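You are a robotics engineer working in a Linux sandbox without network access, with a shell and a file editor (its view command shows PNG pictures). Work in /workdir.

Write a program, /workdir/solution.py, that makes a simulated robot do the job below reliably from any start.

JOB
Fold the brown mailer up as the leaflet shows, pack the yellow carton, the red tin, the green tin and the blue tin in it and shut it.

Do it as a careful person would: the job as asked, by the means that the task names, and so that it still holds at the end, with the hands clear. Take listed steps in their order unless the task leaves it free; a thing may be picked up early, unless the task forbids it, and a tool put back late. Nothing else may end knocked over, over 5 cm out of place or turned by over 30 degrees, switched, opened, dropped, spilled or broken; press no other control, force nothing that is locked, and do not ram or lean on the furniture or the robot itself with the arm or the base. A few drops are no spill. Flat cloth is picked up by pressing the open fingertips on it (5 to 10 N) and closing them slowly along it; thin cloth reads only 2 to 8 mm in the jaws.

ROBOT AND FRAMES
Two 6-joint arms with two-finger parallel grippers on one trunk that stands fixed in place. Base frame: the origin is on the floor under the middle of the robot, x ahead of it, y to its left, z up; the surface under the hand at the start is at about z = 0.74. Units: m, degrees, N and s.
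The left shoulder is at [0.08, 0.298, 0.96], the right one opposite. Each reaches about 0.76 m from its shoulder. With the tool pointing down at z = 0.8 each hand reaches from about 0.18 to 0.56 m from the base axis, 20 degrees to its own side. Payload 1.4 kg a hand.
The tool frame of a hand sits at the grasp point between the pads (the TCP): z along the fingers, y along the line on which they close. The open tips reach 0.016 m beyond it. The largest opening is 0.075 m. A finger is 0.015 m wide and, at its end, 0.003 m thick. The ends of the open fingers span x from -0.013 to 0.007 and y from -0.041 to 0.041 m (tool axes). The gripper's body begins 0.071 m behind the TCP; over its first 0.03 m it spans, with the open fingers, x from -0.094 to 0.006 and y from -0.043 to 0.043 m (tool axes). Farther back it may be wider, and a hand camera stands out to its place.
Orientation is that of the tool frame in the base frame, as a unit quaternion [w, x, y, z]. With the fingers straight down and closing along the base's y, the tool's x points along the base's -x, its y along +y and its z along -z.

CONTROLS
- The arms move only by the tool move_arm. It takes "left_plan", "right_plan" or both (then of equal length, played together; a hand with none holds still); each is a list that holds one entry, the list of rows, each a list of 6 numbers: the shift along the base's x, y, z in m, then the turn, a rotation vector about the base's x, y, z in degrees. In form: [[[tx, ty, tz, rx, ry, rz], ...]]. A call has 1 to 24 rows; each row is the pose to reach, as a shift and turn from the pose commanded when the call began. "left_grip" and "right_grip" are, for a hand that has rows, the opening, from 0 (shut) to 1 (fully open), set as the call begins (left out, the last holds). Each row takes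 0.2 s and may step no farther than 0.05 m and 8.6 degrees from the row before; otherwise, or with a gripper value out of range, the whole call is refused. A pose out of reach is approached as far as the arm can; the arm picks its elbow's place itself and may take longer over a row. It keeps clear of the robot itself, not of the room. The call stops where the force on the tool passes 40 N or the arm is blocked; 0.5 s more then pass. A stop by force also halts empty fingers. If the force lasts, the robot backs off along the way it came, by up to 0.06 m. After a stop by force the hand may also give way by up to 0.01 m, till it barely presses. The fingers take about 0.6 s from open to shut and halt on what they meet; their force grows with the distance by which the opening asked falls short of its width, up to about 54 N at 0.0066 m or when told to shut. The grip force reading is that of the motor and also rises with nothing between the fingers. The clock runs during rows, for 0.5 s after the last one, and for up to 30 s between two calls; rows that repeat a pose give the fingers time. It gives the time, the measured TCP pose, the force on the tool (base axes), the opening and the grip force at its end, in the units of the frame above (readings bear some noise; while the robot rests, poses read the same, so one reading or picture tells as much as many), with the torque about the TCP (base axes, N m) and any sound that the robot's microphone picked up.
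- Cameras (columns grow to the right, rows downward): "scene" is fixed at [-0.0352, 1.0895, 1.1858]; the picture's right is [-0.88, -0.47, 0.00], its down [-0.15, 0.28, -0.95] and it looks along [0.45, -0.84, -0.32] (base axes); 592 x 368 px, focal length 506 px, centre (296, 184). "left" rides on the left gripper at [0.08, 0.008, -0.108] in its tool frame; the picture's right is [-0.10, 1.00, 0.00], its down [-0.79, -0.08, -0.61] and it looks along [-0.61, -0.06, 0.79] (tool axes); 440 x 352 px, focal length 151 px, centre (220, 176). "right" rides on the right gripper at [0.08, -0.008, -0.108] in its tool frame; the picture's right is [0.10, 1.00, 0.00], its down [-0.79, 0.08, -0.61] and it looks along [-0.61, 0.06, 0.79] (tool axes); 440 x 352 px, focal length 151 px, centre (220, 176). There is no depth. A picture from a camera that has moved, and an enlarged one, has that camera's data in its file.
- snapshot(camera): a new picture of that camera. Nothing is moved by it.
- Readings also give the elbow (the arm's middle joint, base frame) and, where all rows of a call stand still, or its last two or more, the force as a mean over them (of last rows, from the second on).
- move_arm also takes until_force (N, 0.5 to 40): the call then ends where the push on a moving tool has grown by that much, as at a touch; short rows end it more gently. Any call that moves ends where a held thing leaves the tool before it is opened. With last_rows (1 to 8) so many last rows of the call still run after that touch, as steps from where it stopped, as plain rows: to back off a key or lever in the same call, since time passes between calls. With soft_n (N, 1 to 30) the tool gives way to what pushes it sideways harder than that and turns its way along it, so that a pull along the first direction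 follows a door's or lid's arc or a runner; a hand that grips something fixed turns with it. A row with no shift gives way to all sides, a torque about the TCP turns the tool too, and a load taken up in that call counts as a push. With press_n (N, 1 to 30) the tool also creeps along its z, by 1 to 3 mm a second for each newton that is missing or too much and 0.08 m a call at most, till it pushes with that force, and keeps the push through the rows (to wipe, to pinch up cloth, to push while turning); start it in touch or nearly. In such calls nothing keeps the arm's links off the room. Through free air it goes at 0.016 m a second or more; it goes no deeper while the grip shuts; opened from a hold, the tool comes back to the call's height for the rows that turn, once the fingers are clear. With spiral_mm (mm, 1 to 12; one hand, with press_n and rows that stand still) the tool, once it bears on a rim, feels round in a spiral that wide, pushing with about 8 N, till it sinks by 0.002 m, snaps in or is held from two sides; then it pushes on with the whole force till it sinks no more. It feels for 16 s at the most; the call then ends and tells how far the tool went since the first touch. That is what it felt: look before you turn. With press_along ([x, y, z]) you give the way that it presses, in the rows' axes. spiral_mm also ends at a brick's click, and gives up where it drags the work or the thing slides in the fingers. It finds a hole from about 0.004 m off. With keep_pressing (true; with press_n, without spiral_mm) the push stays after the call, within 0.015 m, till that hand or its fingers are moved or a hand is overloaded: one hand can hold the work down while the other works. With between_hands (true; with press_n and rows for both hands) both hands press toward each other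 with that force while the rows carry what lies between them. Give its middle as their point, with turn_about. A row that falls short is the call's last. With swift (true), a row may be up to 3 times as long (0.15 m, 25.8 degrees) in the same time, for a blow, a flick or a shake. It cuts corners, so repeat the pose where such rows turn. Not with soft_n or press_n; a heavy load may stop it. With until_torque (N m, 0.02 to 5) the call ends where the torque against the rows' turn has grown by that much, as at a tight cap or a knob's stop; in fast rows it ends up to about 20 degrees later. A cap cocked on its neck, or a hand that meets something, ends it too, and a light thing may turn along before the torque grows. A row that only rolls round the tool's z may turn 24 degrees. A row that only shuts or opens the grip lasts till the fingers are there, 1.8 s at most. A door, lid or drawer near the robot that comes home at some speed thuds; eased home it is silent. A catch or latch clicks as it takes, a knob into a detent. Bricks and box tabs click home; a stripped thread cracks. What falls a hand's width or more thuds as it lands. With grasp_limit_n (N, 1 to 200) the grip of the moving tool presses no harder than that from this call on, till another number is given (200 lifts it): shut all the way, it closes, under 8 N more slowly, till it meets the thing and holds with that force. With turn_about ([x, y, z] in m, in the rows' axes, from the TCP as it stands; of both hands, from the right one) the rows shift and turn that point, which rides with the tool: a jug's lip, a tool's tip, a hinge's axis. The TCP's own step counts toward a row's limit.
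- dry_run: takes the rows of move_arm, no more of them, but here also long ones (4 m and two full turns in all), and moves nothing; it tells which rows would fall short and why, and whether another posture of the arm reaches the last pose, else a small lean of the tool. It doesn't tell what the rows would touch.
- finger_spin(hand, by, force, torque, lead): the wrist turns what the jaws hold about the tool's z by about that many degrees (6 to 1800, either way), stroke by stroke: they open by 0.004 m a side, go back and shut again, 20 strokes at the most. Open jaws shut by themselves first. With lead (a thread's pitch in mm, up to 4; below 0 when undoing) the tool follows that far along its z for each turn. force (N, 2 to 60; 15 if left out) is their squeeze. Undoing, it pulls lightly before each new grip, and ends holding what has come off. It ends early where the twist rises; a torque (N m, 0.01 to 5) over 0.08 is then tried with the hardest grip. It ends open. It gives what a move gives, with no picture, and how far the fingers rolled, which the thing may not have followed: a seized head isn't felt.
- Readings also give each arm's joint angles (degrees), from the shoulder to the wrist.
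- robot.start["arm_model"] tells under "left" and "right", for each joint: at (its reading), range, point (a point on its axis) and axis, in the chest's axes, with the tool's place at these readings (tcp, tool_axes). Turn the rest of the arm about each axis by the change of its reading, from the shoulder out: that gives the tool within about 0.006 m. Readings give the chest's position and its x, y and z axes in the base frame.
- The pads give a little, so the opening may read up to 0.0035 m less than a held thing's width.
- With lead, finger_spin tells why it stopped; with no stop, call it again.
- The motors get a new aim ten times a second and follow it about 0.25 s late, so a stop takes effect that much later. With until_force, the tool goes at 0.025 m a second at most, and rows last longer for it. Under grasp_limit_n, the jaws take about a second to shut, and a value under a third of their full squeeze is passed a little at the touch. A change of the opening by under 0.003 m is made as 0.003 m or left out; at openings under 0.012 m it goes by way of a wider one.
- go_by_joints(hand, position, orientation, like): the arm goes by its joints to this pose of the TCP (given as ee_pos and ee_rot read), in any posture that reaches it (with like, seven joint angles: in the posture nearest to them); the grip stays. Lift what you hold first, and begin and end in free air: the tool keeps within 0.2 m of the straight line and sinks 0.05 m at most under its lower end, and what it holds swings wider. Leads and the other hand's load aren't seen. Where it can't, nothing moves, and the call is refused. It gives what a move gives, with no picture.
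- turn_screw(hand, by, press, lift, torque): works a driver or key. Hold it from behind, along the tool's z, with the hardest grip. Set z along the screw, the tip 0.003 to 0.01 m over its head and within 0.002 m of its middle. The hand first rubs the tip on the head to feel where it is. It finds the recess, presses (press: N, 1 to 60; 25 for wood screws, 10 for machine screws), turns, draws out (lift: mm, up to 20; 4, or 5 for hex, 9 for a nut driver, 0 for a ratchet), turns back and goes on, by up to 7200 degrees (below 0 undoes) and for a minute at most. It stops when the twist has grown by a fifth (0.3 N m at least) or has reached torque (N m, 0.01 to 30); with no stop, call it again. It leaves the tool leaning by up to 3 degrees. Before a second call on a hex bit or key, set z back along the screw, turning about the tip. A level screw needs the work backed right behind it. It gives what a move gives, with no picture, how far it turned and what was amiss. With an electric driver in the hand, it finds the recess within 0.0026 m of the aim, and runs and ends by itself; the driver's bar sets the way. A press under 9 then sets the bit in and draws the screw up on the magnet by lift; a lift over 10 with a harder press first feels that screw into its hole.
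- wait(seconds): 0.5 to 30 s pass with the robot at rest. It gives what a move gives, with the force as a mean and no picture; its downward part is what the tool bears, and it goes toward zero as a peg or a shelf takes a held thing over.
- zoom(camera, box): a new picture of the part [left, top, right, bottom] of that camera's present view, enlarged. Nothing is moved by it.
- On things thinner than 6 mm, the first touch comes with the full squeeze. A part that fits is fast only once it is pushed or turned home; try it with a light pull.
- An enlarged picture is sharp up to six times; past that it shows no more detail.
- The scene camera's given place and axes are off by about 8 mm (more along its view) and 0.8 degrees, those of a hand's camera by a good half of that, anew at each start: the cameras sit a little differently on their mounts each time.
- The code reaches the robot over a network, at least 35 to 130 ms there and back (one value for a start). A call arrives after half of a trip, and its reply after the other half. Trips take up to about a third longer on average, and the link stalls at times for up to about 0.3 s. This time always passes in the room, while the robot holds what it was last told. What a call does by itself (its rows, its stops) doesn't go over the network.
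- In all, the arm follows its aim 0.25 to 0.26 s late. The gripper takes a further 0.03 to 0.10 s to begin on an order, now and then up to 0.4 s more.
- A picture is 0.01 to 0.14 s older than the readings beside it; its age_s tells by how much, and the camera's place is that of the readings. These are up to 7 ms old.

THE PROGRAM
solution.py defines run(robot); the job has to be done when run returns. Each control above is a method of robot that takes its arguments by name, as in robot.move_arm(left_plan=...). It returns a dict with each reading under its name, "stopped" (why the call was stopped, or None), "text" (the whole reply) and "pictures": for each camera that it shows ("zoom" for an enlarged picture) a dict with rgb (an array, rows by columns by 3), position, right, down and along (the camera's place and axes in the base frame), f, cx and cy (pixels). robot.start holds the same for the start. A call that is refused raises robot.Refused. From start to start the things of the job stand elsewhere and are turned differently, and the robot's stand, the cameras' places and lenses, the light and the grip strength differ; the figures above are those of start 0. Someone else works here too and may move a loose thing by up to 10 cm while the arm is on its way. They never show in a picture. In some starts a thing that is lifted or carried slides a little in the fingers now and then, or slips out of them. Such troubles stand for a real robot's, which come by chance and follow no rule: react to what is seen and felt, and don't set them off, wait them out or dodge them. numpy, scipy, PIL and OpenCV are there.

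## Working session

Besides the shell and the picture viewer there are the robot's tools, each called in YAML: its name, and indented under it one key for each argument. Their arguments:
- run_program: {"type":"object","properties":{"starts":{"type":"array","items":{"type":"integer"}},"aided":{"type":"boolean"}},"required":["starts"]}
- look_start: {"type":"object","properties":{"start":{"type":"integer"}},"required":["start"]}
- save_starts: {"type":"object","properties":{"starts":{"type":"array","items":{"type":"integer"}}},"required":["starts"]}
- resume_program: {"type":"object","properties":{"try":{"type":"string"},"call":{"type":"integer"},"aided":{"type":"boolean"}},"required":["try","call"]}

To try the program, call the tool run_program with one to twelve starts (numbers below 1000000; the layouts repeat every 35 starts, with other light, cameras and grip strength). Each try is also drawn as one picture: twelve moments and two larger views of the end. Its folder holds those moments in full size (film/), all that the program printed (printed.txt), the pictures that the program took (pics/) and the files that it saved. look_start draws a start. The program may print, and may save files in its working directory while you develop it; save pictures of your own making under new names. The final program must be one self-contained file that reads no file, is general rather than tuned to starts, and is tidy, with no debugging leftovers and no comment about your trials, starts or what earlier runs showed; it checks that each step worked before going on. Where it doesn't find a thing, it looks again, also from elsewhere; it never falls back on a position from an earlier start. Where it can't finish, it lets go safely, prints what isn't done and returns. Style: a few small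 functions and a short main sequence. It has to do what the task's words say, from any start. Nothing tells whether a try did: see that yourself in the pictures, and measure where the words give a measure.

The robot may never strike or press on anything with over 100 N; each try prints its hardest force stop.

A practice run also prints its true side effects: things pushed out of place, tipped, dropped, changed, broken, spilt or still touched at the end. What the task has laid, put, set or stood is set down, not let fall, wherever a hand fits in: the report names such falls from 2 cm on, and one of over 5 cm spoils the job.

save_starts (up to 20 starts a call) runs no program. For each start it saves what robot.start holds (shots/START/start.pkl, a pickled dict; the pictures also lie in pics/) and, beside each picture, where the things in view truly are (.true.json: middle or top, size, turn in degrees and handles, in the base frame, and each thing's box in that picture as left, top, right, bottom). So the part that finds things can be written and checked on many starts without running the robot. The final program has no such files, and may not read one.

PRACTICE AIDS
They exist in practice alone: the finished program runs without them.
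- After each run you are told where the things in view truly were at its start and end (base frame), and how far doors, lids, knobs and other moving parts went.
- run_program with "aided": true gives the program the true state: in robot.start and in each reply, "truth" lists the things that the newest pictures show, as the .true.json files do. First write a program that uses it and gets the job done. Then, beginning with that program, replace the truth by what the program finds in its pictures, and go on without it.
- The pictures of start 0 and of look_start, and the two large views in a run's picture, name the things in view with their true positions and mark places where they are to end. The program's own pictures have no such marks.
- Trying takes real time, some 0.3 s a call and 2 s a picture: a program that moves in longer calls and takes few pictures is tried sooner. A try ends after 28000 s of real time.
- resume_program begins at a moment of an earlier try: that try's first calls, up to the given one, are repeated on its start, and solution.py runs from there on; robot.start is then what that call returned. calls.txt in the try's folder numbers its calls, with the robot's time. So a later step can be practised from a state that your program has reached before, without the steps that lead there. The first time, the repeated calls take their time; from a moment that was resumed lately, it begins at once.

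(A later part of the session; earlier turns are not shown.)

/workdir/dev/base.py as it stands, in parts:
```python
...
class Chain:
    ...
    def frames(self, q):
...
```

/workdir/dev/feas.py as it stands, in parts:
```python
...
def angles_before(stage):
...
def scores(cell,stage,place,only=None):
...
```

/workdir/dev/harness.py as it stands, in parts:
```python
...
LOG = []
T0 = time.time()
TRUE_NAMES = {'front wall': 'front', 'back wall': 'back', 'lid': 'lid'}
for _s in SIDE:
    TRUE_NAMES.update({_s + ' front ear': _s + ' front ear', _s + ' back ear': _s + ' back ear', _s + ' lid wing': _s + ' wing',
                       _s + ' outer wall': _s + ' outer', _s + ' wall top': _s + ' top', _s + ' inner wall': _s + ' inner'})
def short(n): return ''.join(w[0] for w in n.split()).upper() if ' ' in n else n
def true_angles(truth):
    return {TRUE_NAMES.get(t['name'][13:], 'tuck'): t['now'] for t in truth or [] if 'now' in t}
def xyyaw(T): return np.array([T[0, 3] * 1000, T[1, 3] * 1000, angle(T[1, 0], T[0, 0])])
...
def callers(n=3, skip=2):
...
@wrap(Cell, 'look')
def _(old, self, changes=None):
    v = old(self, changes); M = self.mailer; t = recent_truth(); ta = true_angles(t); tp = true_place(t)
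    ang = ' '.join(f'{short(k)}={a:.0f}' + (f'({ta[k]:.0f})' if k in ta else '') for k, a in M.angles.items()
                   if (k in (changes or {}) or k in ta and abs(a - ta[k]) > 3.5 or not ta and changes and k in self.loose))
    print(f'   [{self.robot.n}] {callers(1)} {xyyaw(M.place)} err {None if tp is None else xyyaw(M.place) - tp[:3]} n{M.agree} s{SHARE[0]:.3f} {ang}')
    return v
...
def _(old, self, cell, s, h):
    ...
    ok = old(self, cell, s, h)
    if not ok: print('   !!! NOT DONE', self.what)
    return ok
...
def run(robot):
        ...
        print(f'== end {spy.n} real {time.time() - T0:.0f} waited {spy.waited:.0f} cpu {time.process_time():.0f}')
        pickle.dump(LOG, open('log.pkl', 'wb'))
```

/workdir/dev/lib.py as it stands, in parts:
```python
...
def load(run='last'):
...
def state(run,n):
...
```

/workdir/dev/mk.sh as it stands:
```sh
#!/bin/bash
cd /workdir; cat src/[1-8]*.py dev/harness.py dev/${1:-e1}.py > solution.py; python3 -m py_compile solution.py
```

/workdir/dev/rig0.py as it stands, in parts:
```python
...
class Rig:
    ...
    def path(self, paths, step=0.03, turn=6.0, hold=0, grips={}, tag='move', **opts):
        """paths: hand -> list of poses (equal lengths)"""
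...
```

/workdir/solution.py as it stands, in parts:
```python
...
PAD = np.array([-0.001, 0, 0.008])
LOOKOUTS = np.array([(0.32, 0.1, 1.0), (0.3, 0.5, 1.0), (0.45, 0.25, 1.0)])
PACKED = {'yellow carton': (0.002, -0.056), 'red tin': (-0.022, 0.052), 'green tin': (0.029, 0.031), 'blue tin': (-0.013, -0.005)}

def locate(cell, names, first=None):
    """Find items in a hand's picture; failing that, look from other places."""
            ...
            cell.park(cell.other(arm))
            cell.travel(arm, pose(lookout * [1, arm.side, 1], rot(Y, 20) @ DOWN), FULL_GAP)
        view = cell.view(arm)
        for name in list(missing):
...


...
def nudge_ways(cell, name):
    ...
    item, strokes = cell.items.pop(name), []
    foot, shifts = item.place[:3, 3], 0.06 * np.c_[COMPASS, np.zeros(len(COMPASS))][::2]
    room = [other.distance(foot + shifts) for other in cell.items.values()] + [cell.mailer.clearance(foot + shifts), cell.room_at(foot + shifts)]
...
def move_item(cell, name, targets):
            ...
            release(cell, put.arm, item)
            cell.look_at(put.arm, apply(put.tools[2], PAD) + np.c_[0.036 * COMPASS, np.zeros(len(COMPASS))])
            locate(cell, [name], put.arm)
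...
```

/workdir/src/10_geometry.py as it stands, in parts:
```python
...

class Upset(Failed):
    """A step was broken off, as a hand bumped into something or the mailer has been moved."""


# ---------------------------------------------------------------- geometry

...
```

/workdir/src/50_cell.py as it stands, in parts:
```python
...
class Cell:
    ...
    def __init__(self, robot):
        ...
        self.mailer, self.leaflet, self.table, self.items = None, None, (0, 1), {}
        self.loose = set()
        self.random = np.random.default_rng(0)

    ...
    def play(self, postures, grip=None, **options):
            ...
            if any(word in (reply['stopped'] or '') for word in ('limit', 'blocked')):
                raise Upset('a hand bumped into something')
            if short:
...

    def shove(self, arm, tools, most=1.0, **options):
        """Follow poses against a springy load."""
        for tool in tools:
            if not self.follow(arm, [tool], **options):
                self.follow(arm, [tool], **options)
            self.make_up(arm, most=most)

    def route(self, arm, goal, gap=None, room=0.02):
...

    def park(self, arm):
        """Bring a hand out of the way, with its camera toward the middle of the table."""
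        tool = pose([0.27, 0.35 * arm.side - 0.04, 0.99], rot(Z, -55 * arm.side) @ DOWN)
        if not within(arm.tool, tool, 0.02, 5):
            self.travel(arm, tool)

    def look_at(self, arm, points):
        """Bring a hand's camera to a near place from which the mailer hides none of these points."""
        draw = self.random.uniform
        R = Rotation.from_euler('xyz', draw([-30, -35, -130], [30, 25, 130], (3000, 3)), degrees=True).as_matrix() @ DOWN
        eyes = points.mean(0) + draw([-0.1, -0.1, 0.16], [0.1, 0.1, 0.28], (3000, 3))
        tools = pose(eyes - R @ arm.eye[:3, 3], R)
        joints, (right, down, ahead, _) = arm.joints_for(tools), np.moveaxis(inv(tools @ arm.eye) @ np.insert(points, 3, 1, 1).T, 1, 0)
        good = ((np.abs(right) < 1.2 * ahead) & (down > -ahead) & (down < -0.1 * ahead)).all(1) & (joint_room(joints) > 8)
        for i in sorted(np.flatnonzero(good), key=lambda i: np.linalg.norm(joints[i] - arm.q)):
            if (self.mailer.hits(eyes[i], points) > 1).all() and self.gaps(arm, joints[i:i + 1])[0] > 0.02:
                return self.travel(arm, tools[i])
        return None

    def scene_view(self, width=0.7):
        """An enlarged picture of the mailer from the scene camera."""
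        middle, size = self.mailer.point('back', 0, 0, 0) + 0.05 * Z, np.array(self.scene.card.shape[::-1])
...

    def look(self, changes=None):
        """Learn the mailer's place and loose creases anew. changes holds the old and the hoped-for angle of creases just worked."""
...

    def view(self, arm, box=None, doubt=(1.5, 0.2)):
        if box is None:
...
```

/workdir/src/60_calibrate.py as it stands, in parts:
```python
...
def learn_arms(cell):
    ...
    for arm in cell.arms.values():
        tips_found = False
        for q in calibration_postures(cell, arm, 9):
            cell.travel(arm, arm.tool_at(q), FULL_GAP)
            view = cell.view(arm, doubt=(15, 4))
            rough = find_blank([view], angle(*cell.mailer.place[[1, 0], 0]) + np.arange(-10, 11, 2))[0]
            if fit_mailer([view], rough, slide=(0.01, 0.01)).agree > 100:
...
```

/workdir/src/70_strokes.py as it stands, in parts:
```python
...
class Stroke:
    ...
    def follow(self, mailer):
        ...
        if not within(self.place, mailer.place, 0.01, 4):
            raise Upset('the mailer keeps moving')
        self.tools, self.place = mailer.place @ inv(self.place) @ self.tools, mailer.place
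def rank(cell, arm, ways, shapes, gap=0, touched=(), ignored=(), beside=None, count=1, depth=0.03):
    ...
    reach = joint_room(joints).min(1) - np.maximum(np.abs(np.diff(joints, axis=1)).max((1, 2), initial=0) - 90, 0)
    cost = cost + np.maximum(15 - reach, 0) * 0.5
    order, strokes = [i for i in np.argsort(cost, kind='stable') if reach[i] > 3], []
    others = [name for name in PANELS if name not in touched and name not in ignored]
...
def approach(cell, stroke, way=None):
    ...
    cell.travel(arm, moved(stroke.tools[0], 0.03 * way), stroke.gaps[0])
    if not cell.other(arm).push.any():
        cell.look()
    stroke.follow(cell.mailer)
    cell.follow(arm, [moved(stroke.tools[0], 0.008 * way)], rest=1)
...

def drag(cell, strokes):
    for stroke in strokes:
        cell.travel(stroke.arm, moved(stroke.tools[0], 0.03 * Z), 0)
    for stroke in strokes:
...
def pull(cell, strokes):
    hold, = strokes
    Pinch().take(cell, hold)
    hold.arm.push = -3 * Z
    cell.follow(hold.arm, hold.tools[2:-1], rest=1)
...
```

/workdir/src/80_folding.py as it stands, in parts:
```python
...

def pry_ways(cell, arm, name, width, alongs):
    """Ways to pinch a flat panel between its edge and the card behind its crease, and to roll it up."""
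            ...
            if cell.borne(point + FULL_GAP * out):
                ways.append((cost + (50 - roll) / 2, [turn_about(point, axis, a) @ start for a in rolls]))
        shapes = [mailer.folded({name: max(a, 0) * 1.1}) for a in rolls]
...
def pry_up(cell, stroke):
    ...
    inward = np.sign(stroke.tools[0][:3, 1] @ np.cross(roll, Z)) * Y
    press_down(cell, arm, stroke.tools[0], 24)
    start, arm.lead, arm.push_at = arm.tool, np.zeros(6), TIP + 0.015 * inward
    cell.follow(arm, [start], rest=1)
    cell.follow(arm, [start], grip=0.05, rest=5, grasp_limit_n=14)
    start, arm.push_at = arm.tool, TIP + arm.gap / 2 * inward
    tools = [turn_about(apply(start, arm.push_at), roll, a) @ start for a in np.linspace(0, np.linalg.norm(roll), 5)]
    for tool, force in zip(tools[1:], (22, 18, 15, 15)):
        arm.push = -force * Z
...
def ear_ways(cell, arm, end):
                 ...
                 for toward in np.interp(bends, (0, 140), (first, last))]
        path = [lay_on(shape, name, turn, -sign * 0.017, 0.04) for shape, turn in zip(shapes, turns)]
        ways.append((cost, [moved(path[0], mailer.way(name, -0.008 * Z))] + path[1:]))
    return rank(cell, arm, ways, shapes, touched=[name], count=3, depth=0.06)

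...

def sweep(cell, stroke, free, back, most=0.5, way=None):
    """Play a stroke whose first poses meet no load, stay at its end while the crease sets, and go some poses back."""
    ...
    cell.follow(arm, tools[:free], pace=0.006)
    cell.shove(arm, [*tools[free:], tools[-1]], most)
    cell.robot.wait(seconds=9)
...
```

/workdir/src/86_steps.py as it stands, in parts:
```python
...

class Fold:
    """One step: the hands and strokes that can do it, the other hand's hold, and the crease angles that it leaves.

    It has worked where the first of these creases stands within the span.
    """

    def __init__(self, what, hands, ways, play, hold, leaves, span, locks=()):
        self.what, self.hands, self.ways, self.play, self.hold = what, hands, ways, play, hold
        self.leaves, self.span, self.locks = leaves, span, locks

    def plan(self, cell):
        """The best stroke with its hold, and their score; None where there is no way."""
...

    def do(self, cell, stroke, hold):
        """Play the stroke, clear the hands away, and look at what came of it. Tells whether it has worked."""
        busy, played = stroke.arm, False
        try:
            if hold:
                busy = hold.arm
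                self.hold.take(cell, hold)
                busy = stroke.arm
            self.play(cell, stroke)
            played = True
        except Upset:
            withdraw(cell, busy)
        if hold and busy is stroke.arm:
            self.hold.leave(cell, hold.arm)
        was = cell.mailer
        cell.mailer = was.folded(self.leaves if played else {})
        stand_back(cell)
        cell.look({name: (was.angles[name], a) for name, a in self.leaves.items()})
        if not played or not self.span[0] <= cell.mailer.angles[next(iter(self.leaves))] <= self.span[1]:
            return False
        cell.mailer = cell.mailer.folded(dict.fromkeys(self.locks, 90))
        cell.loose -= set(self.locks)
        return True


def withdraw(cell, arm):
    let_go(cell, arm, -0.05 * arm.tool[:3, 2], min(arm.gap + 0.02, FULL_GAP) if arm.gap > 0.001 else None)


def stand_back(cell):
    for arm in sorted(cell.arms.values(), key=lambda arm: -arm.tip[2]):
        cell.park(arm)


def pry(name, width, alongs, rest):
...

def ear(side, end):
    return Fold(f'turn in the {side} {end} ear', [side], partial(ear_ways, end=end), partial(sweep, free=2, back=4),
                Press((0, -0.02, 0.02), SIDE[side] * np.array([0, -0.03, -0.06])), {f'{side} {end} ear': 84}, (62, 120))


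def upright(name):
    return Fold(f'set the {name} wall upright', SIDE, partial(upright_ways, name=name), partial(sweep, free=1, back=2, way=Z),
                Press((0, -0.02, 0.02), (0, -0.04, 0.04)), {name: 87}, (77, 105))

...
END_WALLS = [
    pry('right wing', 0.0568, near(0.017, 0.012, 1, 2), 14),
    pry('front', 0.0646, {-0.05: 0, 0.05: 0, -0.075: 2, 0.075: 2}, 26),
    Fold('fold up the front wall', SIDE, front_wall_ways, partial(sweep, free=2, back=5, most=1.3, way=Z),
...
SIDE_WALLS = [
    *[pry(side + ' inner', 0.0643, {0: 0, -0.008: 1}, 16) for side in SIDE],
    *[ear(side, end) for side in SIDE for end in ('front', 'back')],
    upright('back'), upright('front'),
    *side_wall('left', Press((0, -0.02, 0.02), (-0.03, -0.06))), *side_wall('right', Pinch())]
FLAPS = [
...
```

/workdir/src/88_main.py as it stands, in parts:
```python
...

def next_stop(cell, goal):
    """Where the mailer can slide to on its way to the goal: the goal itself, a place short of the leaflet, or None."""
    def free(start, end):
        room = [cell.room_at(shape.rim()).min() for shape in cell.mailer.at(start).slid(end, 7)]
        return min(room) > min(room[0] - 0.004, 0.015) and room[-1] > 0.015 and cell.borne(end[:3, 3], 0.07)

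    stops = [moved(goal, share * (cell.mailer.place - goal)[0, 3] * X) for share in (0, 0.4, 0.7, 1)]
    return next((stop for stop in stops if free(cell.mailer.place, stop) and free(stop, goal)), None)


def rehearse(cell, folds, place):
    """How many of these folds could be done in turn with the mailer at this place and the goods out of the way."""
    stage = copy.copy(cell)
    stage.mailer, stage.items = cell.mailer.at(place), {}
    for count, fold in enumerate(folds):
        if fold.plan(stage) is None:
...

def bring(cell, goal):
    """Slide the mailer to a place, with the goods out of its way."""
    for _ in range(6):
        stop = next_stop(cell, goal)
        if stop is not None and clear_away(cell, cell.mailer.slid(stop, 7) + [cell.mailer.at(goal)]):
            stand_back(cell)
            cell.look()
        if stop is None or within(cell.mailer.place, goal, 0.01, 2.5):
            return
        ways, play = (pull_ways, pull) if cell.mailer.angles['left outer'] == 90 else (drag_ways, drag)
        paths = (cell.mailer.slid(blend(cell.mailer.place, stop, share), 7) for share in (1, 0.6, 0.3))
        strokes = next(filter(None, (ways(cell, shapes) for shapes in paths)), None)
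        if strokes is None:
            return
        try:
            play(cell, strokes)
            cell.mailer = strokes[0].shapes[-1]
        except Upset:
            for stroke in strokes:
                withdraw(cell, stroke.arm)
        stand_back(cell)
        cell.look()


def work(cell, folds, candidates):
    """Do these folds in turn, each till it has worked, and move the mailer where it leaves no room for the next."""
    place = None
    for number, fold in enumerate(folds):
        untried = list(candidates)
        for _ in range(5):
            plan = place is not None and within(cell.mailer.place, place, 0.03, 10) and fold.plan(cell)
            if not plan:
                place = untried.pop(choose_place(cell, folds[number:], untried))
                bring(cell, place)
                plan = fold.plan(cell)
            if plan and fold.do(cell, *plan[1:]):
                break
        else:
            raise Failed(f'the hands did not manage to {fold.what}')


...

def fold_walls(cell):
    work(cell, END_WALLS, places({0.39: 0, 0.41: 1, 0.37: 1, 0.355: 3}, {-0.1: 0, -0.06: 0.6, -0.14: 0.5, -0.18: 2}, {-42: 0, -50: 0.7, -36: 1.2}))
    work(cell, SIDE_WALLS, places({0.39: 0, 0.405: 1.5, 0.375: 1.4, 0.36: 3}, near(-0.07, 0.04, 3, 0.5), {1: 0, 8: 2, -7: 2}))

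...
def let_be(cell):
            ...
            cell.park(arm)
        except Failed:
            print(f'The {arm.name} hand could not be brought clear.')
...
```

```bash
cd /workdir && python3 - <<'EOF'
def edit(p,*pairs):
    s=open(p).read()
    for a,b in pairs:
        assert s.count(a)==1,(p,s.count(a),a[:60])
        s=s.replace(a,b)
    open(p,'w').write(s)
def between(p,a,b,new):
    s=open(p).read(); i=s.index(a); j=s.index(b,i) if b else len(s)
    open(p,'w').write(s[:i]+new+s[j:])
open('dev/ed.py','w').write('''def edit(p,*pairs):
    p='/workdir/'+p; s=open(p).read()
    for a,b in pairs:
        assert s.count(a)==1,(p,s.count(a),a[:60])
        s=s.replace(a,b)
    open(p,'w').write(s)
def between(p,a,b,new):
    p='/workdir/'+p; s=open(p).read(); i=s.index(a); j=s.index(b,i) if b else len(s)
    open(p,'w').write(s[:i]+new+s[j:])
''')
edit('src/10_geometry.py',('''

class Upset(Failed):
    """A step was broken off, as a hand bumped into something or the mailer has been moved."""
''',''))
edit('src/50_cell.py',("raise Upset('a hand","raise Failed('a hand"),
 ("        self.loose = set()\n","        self.loose, self.variety = set(), 0\n"),
 ('''    def shove(self, arm, tools, most=1.0, **options):
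        """Follow poses against a springy load."""
''','''    def shove(self, arm, tools, most=1.0, lag=0.03, **options):
        """Follow poses against a springy load, which may hold the tool back by the lag at most."""
'''),
 ("            self.make_up(arm, most=most)\n","            if self.make_up(arm, most=most) > lag:\n                raise Failed('the card does not give way')\n"))
between('src/50_cell.py','    def park(self','    def scene_view','''    def park(self, arm):
        """Bring a hand out of the other one's way."""
        tool = pose([0.27, 0.35 * arm.side - 0.04, 0.98], rot(Z, -55 * arm.side) @ DOWN)
        if not within(arm.tool, tool, 0.02, 5):
            self.travel(arm, tool)

    def look_at(self, arm, points, eye):
        """Bring a hand's camera about to this place, with as many of these points in view as may be."""
        turns = self.random.uniform([-130, -45, -45], [130, 30, 45], (8000, 3))
        R, eyes = Rotation.from_euler('zyx', turns, degrees=True).as_matrix() @ DOWN, self.random.normal(eye, 0.035, (8000, 3))
        tools = pose(eyes - R @ arm.eye[:3, 3], R)
        joints, (right, down, ahead, _) = arm.joints_for(tools), np.moveaxis(inv(tools @ arm.eye) @ np.insert(points, 3, 1, 1).T, 1, 0)
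        seen = (np.abs(right) < 1.3 * ahead) & (down > -1.05 * ahead) & (down < -0.12 * ahead)
        cost = 30 * np.linalg.norm(eyes - eye, axis=1) + 0.01 * np.linalg.norm(joints - arm.q, axis=1) - 10 * seen.mean(1)
        best = np.array([i for i in np.argsort(cost) if joint_room(joints[i]) > 8][:400], int)
        best = best[self.gaps(arm, joints[best]) > 0.03][:40]
        if len(best):
            hidden = [(self.mailer.hits(eyes[i], points) < 0.95).any(1).mean() for i in best]
            self.travel(arm, tools[best[np.argmin(cost[best] + 10 * np.array(hidden))]])

''')
between('src/50_cell.py','    def look(self','    def view(self','''    def look(self, spans=()):
        """Learn the mailer's place and loose creases anew, some of them within these spans. Tells whether it is all as it seems."""
        views = [self.view(arm) for arm in self.arms.values()] + [self.scene_view()]
        seen = fit_mailer(views, match_silhouette(views, self.mailer, dict(spans)), {name: 5 if name in spans else 3 for name in self.loose})
        if table_share(views, seen) > 0.06:
            return False
        self.mailer = seen
        for name, view in itertools.product(self.items, views[:2]):
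            item, miss = find_item(view, name)
            if miss < 0.0025 and distance(item.place, self.items[name].place)[0] > 0.025:
                self.items[name] = item
        return True

    def inspect(self, spans=()):
        """Look the mailer over from both sides; where it is not as expected, from other places too."""
        self.loose |= set(spans)
        for height in (0.3, 0.36, 0.26):
            for arm in sorted(self.arms.values(), key=lambda arm: -arm.tip[2]):
                self.look_at(arm, self.mailer.rim()[::25], self.mailer.place[:3, 3] + [0.04 * arm.side - 0.05, 0.28 * arm.side, height])
            if self.look(spans):
                return
            spans = {name: (-30, 120) for name in HINGES if name in self.loose}
        raise Failed('the mailer is not as it should be')

''')
edit('src/50_cell.py',("doubt=(1.5, 0.2)","doubt=(2, 0.3)"))
edit('src/60_calibrate.py',
 ('''        tips_found = False
        for q in calibration_postures(cell, arm, 9):
''','''        tips_found = False
        for count, q in enumerate(calibration_postures(cell, arm, 9) + calibration_postures(cell, arm, 9)):
            if count >= 9 and tips_found:
                break
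'''))
edit('src/70_strokes.py',("raise Upset('the mailer keeps moving')","raise Failed('the mailer keeps moving')"),
 ("    cost = cost + np.maximum(15 - reach, 0) * 0.5\n","    cost = cost + np.maximum(15 - reach, 0) * 0.5 + cell.random.uniform(0, cell.variety, len(cost))\n"),
 ('''    if not cell.other(arm).push.any():
        cell.look()
''','''    if not cell.other(arm).push.any() and not cell.look():
        raise Failed('the mailer is not where it was')
'''),
 ('''def drag(cell, strokes):
''','''def drag(cell, strokes):
    cell.park(strokes[1].arm)
'''),
 ('''    hold, = strokes
''','''    hold, = strokes
    cell.park(cell.other(hold.arm))
'''))
between('src/75_goods.py','LOOKOUTS =','PACKED','LOOKOUTS = np.array([(0.4, 0.33, 0), (0.36, 0.55, 0), (0.55, 0.25, 0), (0.3, 0.1, 0)]) + TABLE * Z\n')
edit('src/75_goods.py',('''            cell.travel(arm, pose(lookout * [1, arm.side, 1], rot(Y, 20) @ DOWN), FULL_GAP)
''','''            cell.look_at(arm, ring(lookout * [1, arm.side, 1], 0.2), lookout * [0.7, arm.side, 1] + 0.36 * Z)
'''),
 ('''def locate(''','''def ring(middle, radius):
    return middle + radius * np.c_[COMPASS, np.zeros(len(COMPASS))]


def locate('''),
 ("0.06 * np.c_[COMPASS, np.zeros(len(COMPASS))][::2]","ring(0, 0.06)[::2]"),
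 ("    except Upset:","    except Failed:"),
 ("cell.look_at(put.arm, apply(put.tools[2], PAD) + np.c_[0.036 * COMPASS, np.zeros(len(COMPASS))])",
  "cell.look_at(put.arm, ring(apply(put.tools[2], PAD), 0.036), put.tools[2][:3, 3] + [-0.04, 0, 0.22])"))
edit('src/80_folding.py',
 ("def pry_ways(cell, arm, name, width, alongs):","def pry_ways(cell, arm, name, width, alongs, best):"),
 ("cost + (50 - roll) / 2","cost + abs(best - roll) / 2"),
 ("stroke.tools[0], 24)\n    start, arm.lead, arm.push_at = arm.tool, np.zeros(6), TIP + 0.015 * inward","stroke.tools[0], 29)\n    start, arm.lead, arm.push_at = arm.tool, np.zeros(6), TIP + 0.02 * inward"),
 ("rest=5, grasp_limit_n=14","rest=5, grasp_limit_n=19"),
 ("(22, 18, 15, 15)","(27, 25, 20, 18)"),
 ('''        ways.append((cost, [moved(path[0], mailer.way(name, -0.008 * Z))] + path[1:]))
''','''        air = [-apply(inv(shape.frames[name]) @ tool, TIP)[2] for shape, tool in zip(shapes[1:4], path[1:4])]
        ways.append((cost + 500 * max(np.mean(air) - 0.008, 0), [moved(path[0], mailer.way(name, -0.008 * Z))] + path[1:]))
'''),
 ("-sign * 0.017, 0.04)","-sign * 0.019, 0.04)"),
 ("most=0.5, way=None):","most=0.5, way=None, lag=0.03):"),
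 ("[*tools[free:], tools[-1]], most)","[*tools[free:], tools[-1]], most, lag)"))
between('src/86_steps.py','class Fold:','    def plan(','''class Fold:
    """One step: the hands and strokes that can do it, the other hand's hold, and the crease angles that it leaves.

    It has worked where the first of these creases stands within the span, and is needless where that angle is enough.
    """

    def __init__(self, what, hands, ways, play, hold, leaves, span, locks=(), enough=np.inf):
        self.what, self.hands, self.ways, self.play, self.hold = what, hands, ways, play, hold
        self.crease, self.leaves, self.span, self.locks, self.enough = next(iter(leaves)), leaves, span, locks, enough

''')
between('src/86_steps.py','    def do(','def ear(','''    def do(self, cell, stroke, hold):
        """Play the stroke, clear the hands away, and look at what came of it. Tells whether it has worked."""
        busy, played = (hold or stroke).arm, False
        cell.park(cell.other(busy))
        try:
            if hold:
                self.hold.take(cell, hold)
                busy = stroke.arm
            self.play(cell, stroke)
            played = True
        except Failed:
            withdraw(cell, busy)
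        if hold and busy is stroke.arm:
            self.hold.leave(cell, hold.arm)
        spans = {name: (min(a, cell.mailer.angles[name]) - 12, max(a, cell.mailer.angles[name]) + 12) for name, a in self.leaves.items()}
        cell.mailer = cell.mailer.folded(self.leaves if played else {})
        cell.inspect(spans)
        if not played or not self.span[0] <= cell.mailer.angles[self.crease] <= self.span[1]:
            return False
        cell.mailer = cell.mailer.folded(dict.fromkeys(self.locks, 90))
        cell.loose -= set(self.locks)
        return True


def withdraw(cell, arm):
    let_go(cell, arm, -0.05 * arm.tool[:3, 2], min(arm.gap + 0.02, FULL_GAP) if arm.gap > 0.001 else None)


def pry(name, width, alongs, roll, rest):
    return Fold('pry up the ' + name, SIDE, partial(pry_ways, name=name, width=width, alongs=alongs, best=roll), pry_up, None,
                {name: rest}, (11, 180))


''')
edit('src/86_steps.py',("partial(sweep, free=2, back=4),","partial(sweep, free=2, back=4, lag=0.01),"),
 ("{f'{side} {end} ear': 84}, (62, 120))","{f'{side} {end} ear': 84, end: 82}, (62, 120))"),
 ("def upright(name):","def upright(name, enough):"),("{name: 87}, (77, 105))","{name: 87}, (77, 105), enough=enough)"),
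 ("near(0.017, 0.012, 1, 2), 14)","near(0.017, 0.012, 1, 2), 42, 17)"),("0.075: 2}, 26)","0.075: 2}, 50, 26)"),("-0.008: 1}, 16)","-0.008: 1}, 42, 18)"),
 ('''    *[ear(side, end) for side in SIDE for end in ('front', 'back')],
    upright('back'), upright('front'),
''','''    upright('back', 82), upright('front', 80),
    *[ear(side, end) for side in SIDE for end in ('back', 'front')],
    upright('back', 85), upright('front', 85),
'''))
between('src/88_main.py','def next_stop','def rehearse','''def next_stop(cell, goal):
    """Where the mailer can slide to on its way to the goal: the goal itself, a place short of the leaflet, or None."""
    def free(start, end):
        room = [cell.room_at(shape.rim()).min() for shape in cell.mailer.at(start).slid(end, 9)]
        return min(room) > min(room[0] - 0.004, 0.012) and room[-1] > 0.012 and cell.borne(end[:3, 3], 0.07)

    here, way = cell.mailer.place, offset(cell.mailer.place, goal)
    shares = sorted(itertools.product((1, 0.6, 0.3, 0), (1, 1.4), (1, 0.5, 0)), key=lambda share: np.abs(np.subtract(share, 1)).sum())
    stops = (shifted(here, way * [x, y, 0, 0, 0, yaw]) for x, y, yaw in shares)
    return next((stop for stop in stops if free(stop, goal) and free(here, stop)), None) if free(goal, goal) else None


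''')
between('src/88_main.py','def bring','def fold_walls','''def bring(cell, goal):
    """Slide the mailer to a place, with the goods out of its way."""
    for _ in range(6):
        stop = next_stop(cell, goal)
        if stop is not None and clear_away(cell, cell.mailer.slid(stop, 7) + [cell.mailer.at(goal)]):
            cell.inspect()
        if stop is None or within(cell.mailer.place, goal, 0.012, 2.5):
            return
        ways, play = (pull_ways, pull) if cell.mailer.angles['left outer'] == 90 else (drag_ways, drag)
        paths = (cell.mailer.slid(blend(cell.mailer.place, stop, share), 7) for share in (1, 0.6, 0.3))
        strokes = next(filter(None, (ways(cell, shapes) for shapes in paths)), None)
        if strokes is None:
            return
        try:
            play(cell, strokes)
            cell.mailer = strokes[0].shapes[-1]
        except Failed:
            for stroke in strokes:
                withdraw(cell, stroke.arm)
        cell.inspect()


def work(cell, folds, candidates):
    """Do these folds in turn, each in other ways till it has worked, and move the mailer where it leaves no room."""
    place = None
    for number, fold in enumerate(folds):
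        untried = list(candidates)
        for cell.variety in (0, 3, 6, 6, 9, 9, 9):
            if cell.mailer.angles[fold.crease] >= fold.enough:
                break
            plan = place is not None and within(cell.mailer.place, place, 0.03, 10) and fold.plan(cell)
            if not plan:
                place = untried.pop(choose_place(cell, folds[number:], untried))
                bring(cell, place)
                plan = fold.plan(cell)
            if plan and fold.do(cell, *plan[1:]):
                break
        else:
            raise Failed(f'the hands did not manage to {fold.what}')
    cell.variety = 0


def find_things(cell):
    calibrate(cell)
    locate(cell, GOODS)
    cell.inspect()


''')
edit('src/88_main.py',("    stand_back(cell)\n    cell.look()\n","    cell.inspect()\n"),
 ("    stage.mailer, stage.items = cell.mailer.at(place), {}\n","    stage.mailer, stage.items, stage.variety = cell.mailer.at(place), {}, 0\n"))
edit('dev/harness.py',("T0 = time.time()\n","""T0 = time.time()
say, NOTES, BRIEF = print, open('notes.txt', 'w'), []
def print(*a, flush=True):
    line = ' '.join(map(str, a)); NOTES.write(line + '\\n'); NOTES.flush()
    if '!!!' in line or line.startswith(('Stopped', 'Traceback', '   STOP', 'The ')): BRIEF.append(line.strip()[:(1500 if 'Trace' in line else 90)])
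"""),
 ('''def _(old, self, changes=None):
    v = old(self, changes);''','''def _(old, self, changes=()):
    was = {k: i.place for k, i in self.items.items()}
    v = old(self, changes)
    for k, i in self.items.items():
        if i.place is not was[k]: print('   item seen elsewhere', k, xyyaw(was[k]), xyyaw(i.place))
    pass;'''),("callers(1)} {xyyaw(M.place)}","callers(2)} {xyyaw(M.place)}"),
 ("    if not ok: print('   !!! NOT DONE', self.what)","    if not ok: print('   !!! NOT DONE', self.what, cell.robot.n)"),
 ("        pickle.dump(LOG,","        say(*BRIEF[-8:], f'end {spy.n} real {time.time() - T0:.0f} cpu {time.process_time():.0f}', sep='\\n')\n        pickle.dump(LOG,"))
EOF
grep -n "Upset\|stand_back" src/*.py; dev/mk.sh full; python3 -m pyflakes solution.py 2>/dev/null | head
cat > dev/t8.py <<'EOF'
exec(open('/workdir/dev/feas.py').read().split("if __name__")[0])
cell=state('073_start8',73); cell.variety=0
P1=places({0.39: 0, 0.41: 1, 0.37: 1, 0.355: 3}, {-0.1: 0, -0.06: 0.6, -0.14: 0.5, -0.18: 2}, {-42: 0, -50: 0.7, -36: 1.2})
t=time.time(); p=P1[choose_place(cell,END_WALLS,P1)]; print(xyyaw(p),xyyaw(next_stop(cell,p)),time.time()-t)
def travel(arm,tool,grip=None):
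    q=arm.joints_for(tool); r=cell.route(arm,q); print('  ',arm.name,'eye',((tool@arm.eye)[:3,3]-cell.mailer.place[:3,3]),'z',tool[:3,2],'x',tool[:3,0],round(joint_room(q)),None if r is None else len(r)); arm.q=q
cell.travel=travel; cell.look=lambda s=():True
for stage,p in (('end',(0.27,0.1,-10)),('end',(0.39,-0.18,-42)),('side',(0.39,-0.1,1)),('flaps',(0.39,-0.19,1)),('lid',(0.36,-0.03,-40))):
    cell.mailer=Mailer(on_table(*p),angles_before(stage)); t=time.time(); cell.inspect(); print(stage,time.time()-t)
cell.mailer=Mailer(on_table(0,0,0))
for at in LOOKOUTS:
    for arm in cell.arms.values(): cell.park(cell.other(arm)); cell.look_at(arm, ring(at * [1, arm.side, 1], 0.2), at * [0.7, arm.side, 1] + 0.36 * Z)
cell=state('073_start7',601); cell.items={}; cell.variety=0
for p in ((0.39,-0.19,1),(0.375,-0.19,8),(0.39,-0.15,1),(0.39,-0.22,1)): print(p,*scores(cell,'side',on_table(*p)))
cell.leaflet=on_table(2,2,0)
for p in ((0.39,-0.07,1),): print(p,*scores(cell,'side',on_table(*p)))
EOF
python3 dev/t8.py | grep -v "eye \[ 0.2[0-9] \+-\?0.[34]"
```

```text
[ 390. -100.  -42.] [ 327.33 -100.    -16.89] 3.208616018295288
   right eye [-0.1  -0.27  0.32] z [ 0.23  0.42 -0.88] x [-0.39 -0.79 -0.48] 41 46
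   left eye [-0.02  0.32  0.3 ] z [ 0.16 -0.48 -0.86] x [-0.47  0.73 -0.49] 12 20
end 0.3256809711456299
   right eye [-0.09 -0.28  0.32] z [ 0.14  0.4  -0.9 ] x [-0.7  -0.61 -0.38] 14 50
   left eye [-0.01  0.29  0.29] z [ 0.25 -0.54 -0.8 ] x [-0.08  0.81 -0.58] 45 35
end 0.3412952423095703
   right eye [-0.08 -0.29  0.3 ] z [ 0.04  0.68 -0.73] x [-0.99  0.14  0.07] 10 31
   left eye [-0.02  0.27  0.32] z [-0.1  -0.48 -0.87] x [-0.96 -0.17  0.2 ] 11 41
side 0.3355898857116699
   right eye [-0.06 -0.25  0.28] z [ 0.15  0.56 -0.82] x [-0.95 -0.14 -0.27] 14 14
   left eye [-0.01  0.3   0.31] z [-0.03 -0.58 -0.82] x [-0.99 -0.07  0.08] 20 7
flaps 0.32097816467285156
   left eye [-0.01  0.28  0.29] z [-0.11 -0.7  -0.71] x [-0.98  0.21 -0.05] 10 36
   right eye [-0.08 -0.27  0.3 ] z [-0.11  0.62 -0.78] x [-0.82  0.38  0.42] 20 33
lid 0.334179162979126
   left eye [0.28 0.34 0.35] z [ 0.24 -0.12 -0.96] x [-0.82 -0.55 -0.13] 17 23
   left eye [0.23 0.38 0.35] z [ 0.  0. -1.] x [-0.57  0.82  0.  ] 11 43
   left eye [0.25 0.55 0.38] z [ 0.22  0.08 -0.97] x [-0.69  0.72 -0.1 ] 15 25
   left eye [0.23 0.38 0.35] z [ 0.  0. -1.] x [-0.57  0.82  0.  ] 11 25
   right eye [ 0.25 -0.57  0.38] z [ 0.3  -0.17 -0.94] x [-0.84 -0.52 -0.17] 27 17
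   left eye [0.38 0.24 0.35] z [ 0.37 -0.27 -0.89] x [-0.89 -0.37 -0.26] 22 48
   left eye [0.23 0.38 0.35] z [ 0.  0. -1.] x [-0.57  0.82  0.  ] 11 48
   right eye [ 0.38 -0.28  0.37] z [ 0.47 -0.24 -0.85] x [ 0.08 -0.95  0.31] 41 29
   left eye [0.2  0.13 0.37] z [ 0.2  -0.   -0.98] x [-0.84  0.52 -0.17] 9 42
   left eye [0.23 0.38 0.35] z [ 0.  0. -1.] x [-0.57  0.82  0.  ] 11 42
   right eye [ 0.21 -0.1   0.36] z [ 0.18 -0.04 -0.98] x [-0.98  0.11 -0.18] 14 75
(0.39, -0.19, 1) r  6      r  6      r -8/  3  r 12/  5     --     l  8/  5  r  5/  4  r  7/  7  r -8/  4  r 12/  5  l  7/  2  l  0/  2     --     r -3/  4  [0.14 0.11 0.78 2.5  1.01 1.78 1.23 1.38 0.83 2.48 3.29 2.52 0.04 0.25]
(0.375, -0.19, 8) r  6      r  6      l  3/  2  r 12/  1  l -0/  7  l  6/  6  r  1/  4  r  8/  7  l  3/  4  r 12/ -0  l  4/  2  l  0/  2     --     r -3/  4  [0.12 0.11 1.79 2.53 1.43 2.47 1.37 1.37 1.13 2.45 3.33 1.71 0.04 0.22]
(0.39, -0.15, 1) r  6      r  6      r -5/  7  r 12/  6     --     l  8/  5  r  7/  4  r  6/  8  r -5/  7  r 12/  6  l  7/  2  l -1/  2  r -1/  5  r -3/  4  [0.14 0.11 0.62 2.06 1.   1.75 1.37 1.33 0.62 1.8  3.14 2.45 0.52 0.24]
(0.39, -0.22, 1) r  6      r  6         --     r 12/  1     --     l  8/  5  r  1/  4  r  7/  6     --     r 12/ -0  l  7/  2  l -1/  2     --     r -3/  4  [0.12 0.1  0.5  2.39 1.   1.84 1.22 1.33 0.51 2.26 3.13 2.6  0.04 0.22]
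(0.39, -0.07, 1) l  6      r  6      l  3/  7  r 12/  6  l  8/  6  l  8/  5  r  7/  8  r  6/  6  l  3/  7  r 12/  6  l  7/  2  l -1/  2  r  4/  5  r -3/  4  [0.14 0.11 0.84 2.45 1.8  1.85 1.49 1.83 0.87 2.19 3.66 1.74 0.67 0.26]
```

```bash
cd /workdir && python3 - <<'EOF'
exec(open('dev/ed.py').read())
edit('src/88_main.py',("{0.39: 0, 0.405: 1.5, 0.375: 1.4, 0.36: 3}, near(-0.07, 0.04, 3, 0.5), {1: 0, 8: 2, -7: 2}","{0.39: 0, 0.405: 1.5, 0.375: 1.4, 0.35: 3}, near(-0.07, 0.04, 3, 0.5), {1: 0, 8: 1.5, -7: 2, 16: 4}"))
EOF
dev/mk.sh full
```

```text
(no output)
```

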